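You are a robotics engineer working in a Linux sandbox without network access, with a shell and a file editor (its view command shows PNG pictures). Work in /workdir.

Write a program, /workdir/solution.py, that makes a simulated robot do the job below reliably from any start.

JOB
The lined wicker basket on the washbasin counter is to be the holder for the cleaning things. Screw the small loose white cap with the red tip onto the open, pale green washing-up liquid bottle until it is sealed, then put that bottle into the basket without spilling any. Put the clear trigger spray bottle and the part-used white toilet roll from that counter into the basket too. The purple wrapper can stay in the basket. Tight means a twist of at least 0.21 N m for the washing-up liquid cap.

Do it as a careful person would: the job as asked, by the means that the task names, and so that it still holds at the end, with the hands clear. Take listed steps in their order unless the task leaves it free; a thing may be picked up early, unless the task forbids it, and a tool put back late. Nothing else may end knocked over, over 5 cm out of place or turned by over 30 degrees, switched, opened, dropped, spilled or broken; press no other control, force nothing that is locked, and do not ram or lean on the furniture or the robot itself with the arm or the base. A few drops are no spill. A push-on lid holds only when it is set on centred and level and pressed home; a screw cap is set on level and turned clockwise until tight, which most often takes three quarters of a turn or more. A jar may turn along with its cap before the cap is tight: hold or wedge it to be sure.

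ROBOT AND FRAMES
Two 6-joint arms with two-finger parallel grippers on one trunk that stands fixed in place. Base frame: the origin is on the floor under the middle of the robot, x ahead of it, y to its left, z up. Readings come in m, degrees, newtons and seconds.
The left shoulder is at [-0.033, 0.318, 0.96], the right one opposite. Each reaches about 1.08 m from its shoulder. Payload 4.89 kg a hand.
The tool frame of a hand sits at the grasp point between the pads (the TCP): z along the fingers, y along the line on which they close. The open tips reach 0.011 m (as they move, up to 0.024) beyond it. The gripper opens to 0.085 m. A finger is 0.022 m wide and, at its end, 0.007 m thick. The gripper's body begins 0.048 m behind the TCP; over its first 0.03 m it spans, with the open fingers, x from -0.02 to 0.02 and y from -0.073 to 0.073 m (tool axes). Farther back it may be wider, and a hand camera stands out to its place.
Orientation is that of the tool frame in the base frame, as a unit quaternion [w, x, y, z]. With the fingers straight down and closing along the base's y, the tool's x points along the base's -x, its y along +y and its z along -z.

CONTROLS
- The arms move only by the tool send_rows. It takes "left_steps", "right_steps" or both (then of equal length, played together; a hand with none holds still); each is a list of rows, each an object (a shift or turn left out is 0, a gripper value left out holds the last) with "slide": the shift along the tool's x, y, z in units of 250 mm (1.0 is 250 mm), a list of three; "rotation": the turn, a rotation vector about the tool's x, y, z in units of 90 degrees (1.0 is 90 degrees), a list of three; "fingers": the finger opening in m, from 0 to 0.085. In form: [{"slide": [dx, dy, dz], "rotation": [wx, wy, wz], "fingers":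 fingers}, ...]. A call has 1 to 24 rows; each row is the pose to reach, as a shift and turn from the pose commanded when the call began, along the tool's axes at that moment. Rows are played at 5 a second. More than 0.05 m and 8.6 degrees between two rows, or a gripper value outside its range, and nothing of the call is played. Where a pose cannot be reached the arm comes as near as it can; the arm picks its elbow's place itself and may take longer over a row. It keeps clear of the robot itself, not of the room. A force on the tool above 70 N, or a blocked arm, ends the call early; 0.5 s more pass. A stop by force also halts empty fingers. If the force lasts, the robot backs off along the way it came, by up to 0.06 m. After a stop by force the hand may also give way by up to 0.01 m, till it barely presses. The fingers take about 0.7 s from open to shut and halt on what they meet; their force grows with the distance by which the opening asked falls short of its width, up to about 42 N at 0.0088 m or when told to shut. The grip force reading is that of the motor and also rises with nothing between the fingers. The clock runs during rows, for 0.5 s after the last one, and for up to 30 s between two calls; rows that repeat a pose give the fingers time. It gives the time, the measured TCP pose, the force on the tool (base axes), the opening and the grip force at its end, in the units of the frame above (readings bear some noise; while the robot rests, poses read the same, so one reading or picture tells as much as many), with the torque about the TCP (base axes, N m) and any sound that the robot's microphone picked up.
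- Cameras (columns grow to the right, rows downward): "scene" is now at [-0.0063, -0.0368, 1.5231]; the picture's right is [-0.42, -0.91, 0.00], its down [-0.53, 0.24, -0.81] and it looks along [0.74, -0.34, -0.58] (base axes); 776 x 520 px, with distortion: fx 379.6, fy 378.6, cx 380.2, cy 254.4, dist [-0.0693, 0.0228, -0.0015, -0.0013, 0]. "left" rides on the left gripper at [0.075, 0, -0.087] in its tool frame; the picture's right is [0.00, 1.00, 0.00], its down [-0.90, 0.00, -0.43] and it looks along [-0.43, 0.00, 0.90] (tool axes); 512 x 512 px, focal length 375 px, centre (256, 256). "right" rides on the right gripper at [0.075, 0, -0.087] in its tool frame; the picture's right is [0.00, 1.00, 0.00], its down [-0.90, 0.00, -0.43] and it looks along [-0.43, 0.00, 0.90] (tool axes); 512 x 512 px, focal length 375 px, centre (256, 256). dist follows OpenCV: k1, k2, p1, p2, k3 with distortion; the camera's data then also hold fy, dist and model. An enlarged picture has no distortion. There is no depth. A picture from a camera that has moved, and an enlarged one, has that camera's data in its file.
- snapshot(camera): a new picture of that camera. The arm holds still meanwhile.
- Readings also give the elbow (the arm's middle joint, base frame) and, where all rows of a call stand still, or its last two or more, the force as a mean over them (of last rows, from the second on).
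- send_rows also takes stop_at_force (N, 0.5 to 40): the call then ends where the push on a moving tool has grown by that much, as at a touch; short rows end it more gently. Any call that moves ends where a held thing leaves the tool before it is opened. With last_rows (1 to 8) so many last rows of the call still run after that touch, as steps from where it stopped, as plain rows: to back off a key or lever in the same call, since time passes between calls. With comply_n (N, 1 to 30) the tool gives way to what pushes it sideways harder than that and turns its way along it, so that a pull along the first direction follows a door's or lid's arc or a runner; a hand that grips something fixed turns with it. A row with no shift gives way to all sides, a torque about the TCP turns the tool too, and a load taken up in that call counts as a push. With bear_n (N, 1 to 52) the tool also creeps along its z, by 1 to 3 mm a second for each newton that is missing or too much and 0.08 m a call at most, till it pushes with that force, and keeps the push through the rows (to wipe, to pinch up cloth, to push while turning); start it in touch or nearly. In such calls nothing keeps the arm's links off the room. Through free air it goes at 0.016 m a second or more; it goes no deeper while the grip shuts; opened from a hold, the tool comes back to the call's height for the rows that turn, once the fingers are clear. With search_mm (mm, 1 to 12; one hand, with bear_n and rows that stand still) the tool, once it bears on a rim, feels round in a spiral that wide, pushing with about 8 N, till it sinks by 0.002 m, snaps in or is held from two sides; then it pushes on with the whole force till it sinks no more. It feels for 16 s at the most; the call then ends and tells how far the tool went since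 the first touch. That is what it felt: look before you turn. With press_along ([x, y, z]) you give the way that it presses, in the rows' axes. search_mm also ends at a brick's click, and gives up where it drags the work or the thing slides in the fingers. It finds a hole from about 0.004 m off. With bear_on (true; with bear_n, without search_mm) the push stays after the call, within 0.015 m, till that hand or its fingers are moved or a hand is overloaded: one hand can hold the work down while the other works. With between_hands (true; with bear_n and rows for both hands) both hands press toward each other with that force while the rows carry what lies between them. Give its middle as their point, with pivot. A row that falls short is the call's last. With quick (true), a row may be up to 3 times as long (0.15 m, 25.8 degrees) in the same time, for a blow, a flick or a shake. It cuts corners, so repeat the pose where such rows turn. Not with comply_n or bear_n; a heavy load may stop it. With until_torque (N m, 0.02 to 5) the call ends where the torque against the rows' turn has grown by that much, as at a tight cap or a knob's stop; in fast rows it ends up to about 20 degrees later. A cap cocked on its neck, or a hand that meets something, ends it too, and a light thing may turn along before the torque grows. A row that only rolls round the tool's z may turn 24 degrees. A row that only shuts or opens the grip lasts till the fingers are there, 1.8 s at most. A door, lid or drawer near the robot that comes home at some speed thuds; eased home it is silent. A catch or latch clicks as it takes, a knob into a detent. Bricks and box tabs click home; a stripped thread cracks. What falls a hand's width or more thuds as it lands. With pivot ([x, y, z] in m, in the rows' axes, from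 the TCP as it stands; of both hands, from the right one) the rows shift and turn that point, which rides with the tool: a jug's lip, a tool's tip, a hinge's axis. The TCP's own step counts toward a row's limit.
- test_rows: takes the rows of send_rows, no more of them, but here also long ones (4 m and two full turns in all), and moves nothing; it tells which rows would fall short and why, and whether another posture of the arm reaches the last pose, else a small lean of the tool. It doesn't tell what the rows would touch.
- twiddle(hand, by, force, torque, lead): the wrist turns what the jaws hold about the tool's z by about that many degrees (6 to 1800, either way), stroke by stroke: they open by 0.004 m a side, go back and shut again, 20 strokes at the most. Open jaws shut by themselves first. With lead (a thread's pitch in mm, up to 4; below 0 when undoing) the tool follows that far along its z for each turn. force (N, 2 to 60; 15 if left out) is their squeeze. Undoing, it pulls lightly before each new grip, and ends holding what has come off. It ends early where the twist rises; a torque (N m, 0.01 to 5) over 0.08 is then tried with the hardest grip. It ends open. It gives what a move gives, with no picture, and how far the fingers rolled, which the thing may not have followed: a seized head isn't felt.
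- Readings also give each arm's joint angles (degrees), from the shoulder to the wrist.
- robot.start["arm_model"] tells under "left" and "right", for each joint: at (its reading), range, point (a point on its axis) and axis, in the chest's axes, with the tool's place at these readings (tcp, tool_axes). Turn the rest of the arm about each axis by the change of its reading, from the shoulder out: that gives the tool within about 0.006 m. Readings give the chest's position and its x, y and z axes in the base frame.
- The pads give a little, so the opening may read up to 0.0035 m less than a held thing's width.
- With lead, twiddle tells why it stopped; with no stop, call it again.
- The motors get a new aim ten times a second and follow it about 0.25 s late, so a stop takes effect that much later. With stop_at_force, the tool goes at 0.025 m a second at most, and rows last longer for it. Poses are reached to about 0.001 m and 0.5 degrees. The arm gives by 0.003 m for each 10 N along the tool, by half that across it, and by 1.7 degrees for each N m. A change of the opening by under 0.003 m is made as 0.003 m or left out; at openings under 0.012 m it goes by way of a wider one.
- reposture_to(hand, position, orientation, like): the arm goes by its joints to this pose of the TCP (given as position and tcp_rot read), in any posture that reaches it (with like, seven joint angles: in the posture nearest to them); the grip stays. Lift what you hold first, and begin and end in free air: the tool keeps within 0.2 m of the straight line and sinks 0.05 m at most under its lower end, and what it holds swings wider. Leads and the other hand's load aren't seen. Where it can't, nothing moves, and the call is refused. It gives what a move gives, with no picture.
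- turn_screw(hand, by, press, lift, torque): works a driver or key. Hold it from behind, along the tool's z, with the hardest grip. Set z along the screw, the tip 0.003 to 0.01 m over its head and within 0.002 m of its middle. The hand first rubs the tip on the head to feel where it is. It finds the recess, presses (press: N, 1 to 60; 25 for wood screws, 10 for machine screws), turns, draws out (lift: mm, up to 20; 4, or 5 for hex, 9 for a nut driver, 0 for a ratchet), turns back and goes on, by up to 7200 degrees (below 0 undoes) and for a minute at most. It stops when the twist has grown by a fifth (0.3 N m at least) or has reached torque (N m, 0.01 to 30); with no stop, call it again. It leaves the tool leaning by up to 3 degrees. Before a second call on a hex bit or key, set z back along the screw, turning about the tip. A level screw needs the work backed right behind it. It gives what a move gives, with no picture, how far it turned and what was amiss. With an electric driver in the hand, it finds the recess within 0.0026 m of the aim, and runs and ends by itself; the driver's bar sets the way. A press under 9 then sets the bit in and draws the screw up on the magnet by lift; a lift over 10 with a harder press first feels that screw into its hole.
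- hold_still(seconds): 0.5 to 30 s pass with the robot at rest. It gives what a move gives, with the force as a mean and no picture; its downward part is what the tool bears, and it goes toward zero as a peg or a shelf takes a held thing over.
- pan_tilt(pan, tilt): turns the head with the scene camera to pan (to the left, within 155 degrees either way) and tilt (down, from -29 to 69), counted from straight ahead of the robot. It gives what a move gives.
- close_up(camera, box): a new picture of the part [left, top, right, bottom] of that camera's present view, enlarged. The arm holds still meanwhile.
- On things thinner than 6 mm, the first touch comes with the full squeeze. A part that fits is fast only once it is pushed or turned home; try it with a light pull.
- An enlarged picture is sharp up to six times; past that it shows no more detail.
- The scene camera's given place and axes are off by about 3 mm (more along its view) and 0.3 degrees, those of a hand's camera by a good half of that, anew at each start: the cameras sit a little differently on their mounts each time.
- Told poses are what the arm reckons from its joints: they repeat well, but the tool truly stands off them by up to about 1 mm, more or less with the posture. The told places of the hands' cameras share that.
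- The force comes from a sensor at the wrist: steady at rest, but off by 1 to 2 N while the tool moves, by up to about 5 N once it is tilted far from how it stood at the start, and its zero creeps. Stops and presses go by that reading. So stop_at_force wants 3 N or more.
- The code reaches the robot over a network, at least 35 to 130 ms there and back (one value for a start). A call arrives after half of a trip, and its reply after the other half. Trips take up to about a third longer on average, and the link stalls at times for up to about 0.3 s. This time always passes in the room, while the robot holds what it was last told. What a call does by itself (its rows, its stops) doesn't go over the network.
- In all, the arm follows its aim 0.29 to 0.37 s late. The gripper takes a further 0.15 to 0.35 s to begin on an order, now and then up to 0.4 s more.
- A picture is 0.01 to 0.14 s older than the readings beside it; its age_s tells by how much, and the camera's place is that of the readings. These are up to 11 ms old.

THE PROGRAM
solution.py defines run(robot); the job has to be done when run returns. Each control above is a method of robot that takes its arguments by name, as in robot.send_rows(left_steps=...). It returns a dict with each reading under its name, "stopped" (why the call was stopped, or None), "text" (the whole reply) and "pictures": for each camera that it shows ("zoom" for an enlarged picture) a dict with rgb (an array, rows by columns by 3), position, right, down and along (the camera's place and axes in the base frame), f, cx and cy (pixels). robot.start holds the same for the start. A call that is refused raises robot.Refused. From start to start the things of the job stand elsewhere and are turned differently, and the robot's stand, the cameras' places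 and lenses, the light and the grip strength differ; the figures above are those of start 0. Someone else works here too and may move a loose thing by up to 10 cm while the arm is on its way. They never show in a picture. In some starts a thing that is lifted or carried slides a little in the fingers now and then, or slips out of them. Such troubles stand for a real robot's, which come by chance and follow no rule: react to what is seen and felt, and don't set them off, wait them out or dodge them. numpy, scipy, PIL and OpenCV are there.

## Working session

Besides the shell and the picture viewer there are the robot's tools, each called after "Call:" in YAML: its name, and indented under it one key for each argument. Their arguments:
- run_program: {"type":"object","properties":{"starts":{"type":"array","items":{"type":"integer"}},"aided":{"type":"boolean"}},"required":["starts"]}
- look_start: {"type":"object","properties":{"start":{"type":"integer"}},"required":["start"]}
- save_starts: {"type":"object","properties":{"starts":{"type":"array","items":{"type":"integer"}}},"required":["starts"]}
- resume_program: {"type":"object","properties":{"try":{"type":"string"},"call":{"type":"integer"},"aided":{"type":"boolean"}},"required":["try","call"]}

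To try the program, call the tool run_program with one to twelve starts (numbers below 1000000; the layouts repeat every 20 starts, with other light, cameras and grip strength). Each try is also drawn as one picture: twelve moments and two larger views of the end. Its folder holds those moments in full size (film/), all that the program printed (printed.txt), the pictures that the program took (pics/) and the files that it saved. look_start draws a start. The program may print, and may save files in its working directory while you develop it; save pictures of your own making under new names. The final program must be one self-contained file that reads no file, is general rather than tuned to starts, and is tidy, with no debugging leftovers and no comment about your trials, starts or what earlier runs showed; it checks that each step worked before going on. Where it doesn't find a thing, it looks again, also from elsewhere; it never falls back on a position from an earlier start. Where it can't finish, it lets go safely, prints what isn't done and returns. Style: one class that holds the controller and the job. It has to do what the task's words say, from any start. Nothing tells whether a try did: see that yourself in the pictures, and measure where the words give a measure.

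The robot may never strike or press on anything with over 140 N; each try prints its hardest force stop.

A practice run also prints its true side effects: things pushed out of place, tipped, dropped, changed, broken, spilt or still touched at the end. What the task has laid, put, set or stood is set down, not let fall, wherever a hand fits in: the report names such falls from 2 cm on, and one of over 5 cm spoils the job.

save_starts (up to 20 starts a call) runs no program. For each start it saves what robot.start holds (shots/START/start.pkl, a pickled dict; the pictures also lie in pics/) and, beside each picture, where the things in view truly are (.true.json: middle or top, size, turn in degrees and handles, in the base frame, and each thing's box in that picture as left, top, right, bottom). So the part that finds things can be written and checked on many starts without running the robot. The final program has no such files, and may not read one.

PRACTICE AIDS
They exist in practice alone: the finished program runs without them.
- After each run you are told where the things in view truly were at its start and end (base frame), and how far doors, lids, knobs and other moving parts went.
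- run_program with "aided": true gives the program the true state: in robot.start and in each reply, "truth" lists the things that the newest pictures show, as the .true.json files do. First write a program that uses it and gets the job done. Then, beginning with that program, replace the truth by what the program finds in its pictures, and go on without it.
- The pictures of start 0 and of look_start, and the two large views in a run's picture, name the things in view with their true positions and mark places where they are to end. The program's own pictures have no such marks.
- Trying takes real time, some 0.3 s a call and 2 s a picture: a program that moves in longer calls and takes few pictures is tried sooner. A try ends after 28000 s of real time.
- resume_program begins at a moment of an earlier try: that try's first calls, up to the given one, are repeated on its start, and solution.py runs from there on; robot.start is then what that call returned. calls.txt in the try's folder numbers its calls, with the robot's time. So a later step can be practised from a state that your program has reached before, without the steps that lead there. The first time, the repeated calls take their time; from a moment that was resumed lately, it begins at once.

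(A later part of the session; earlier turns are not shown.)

View /workdir/runs/064_start12373/film.png

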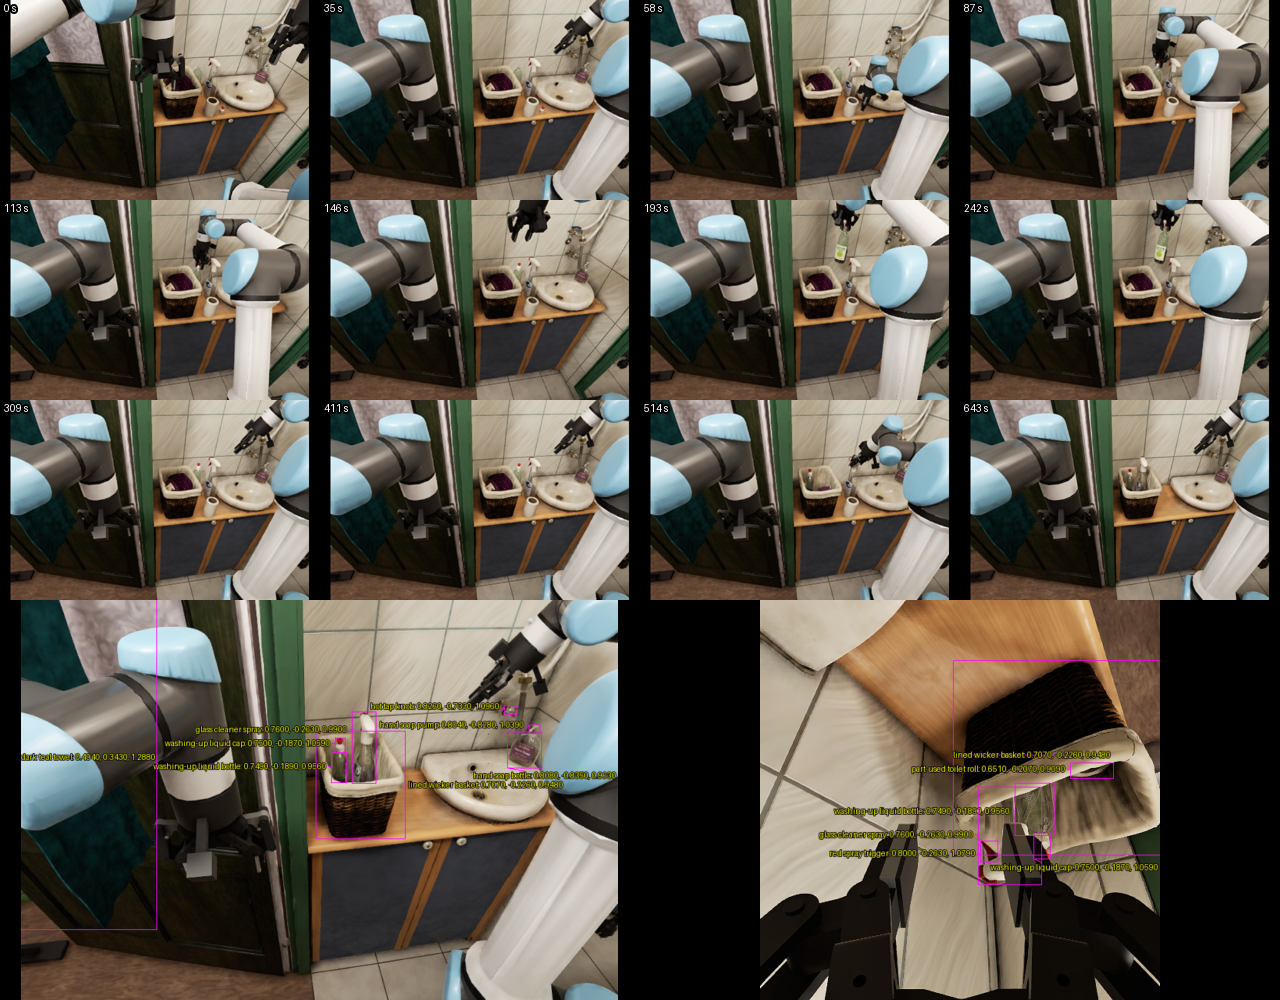

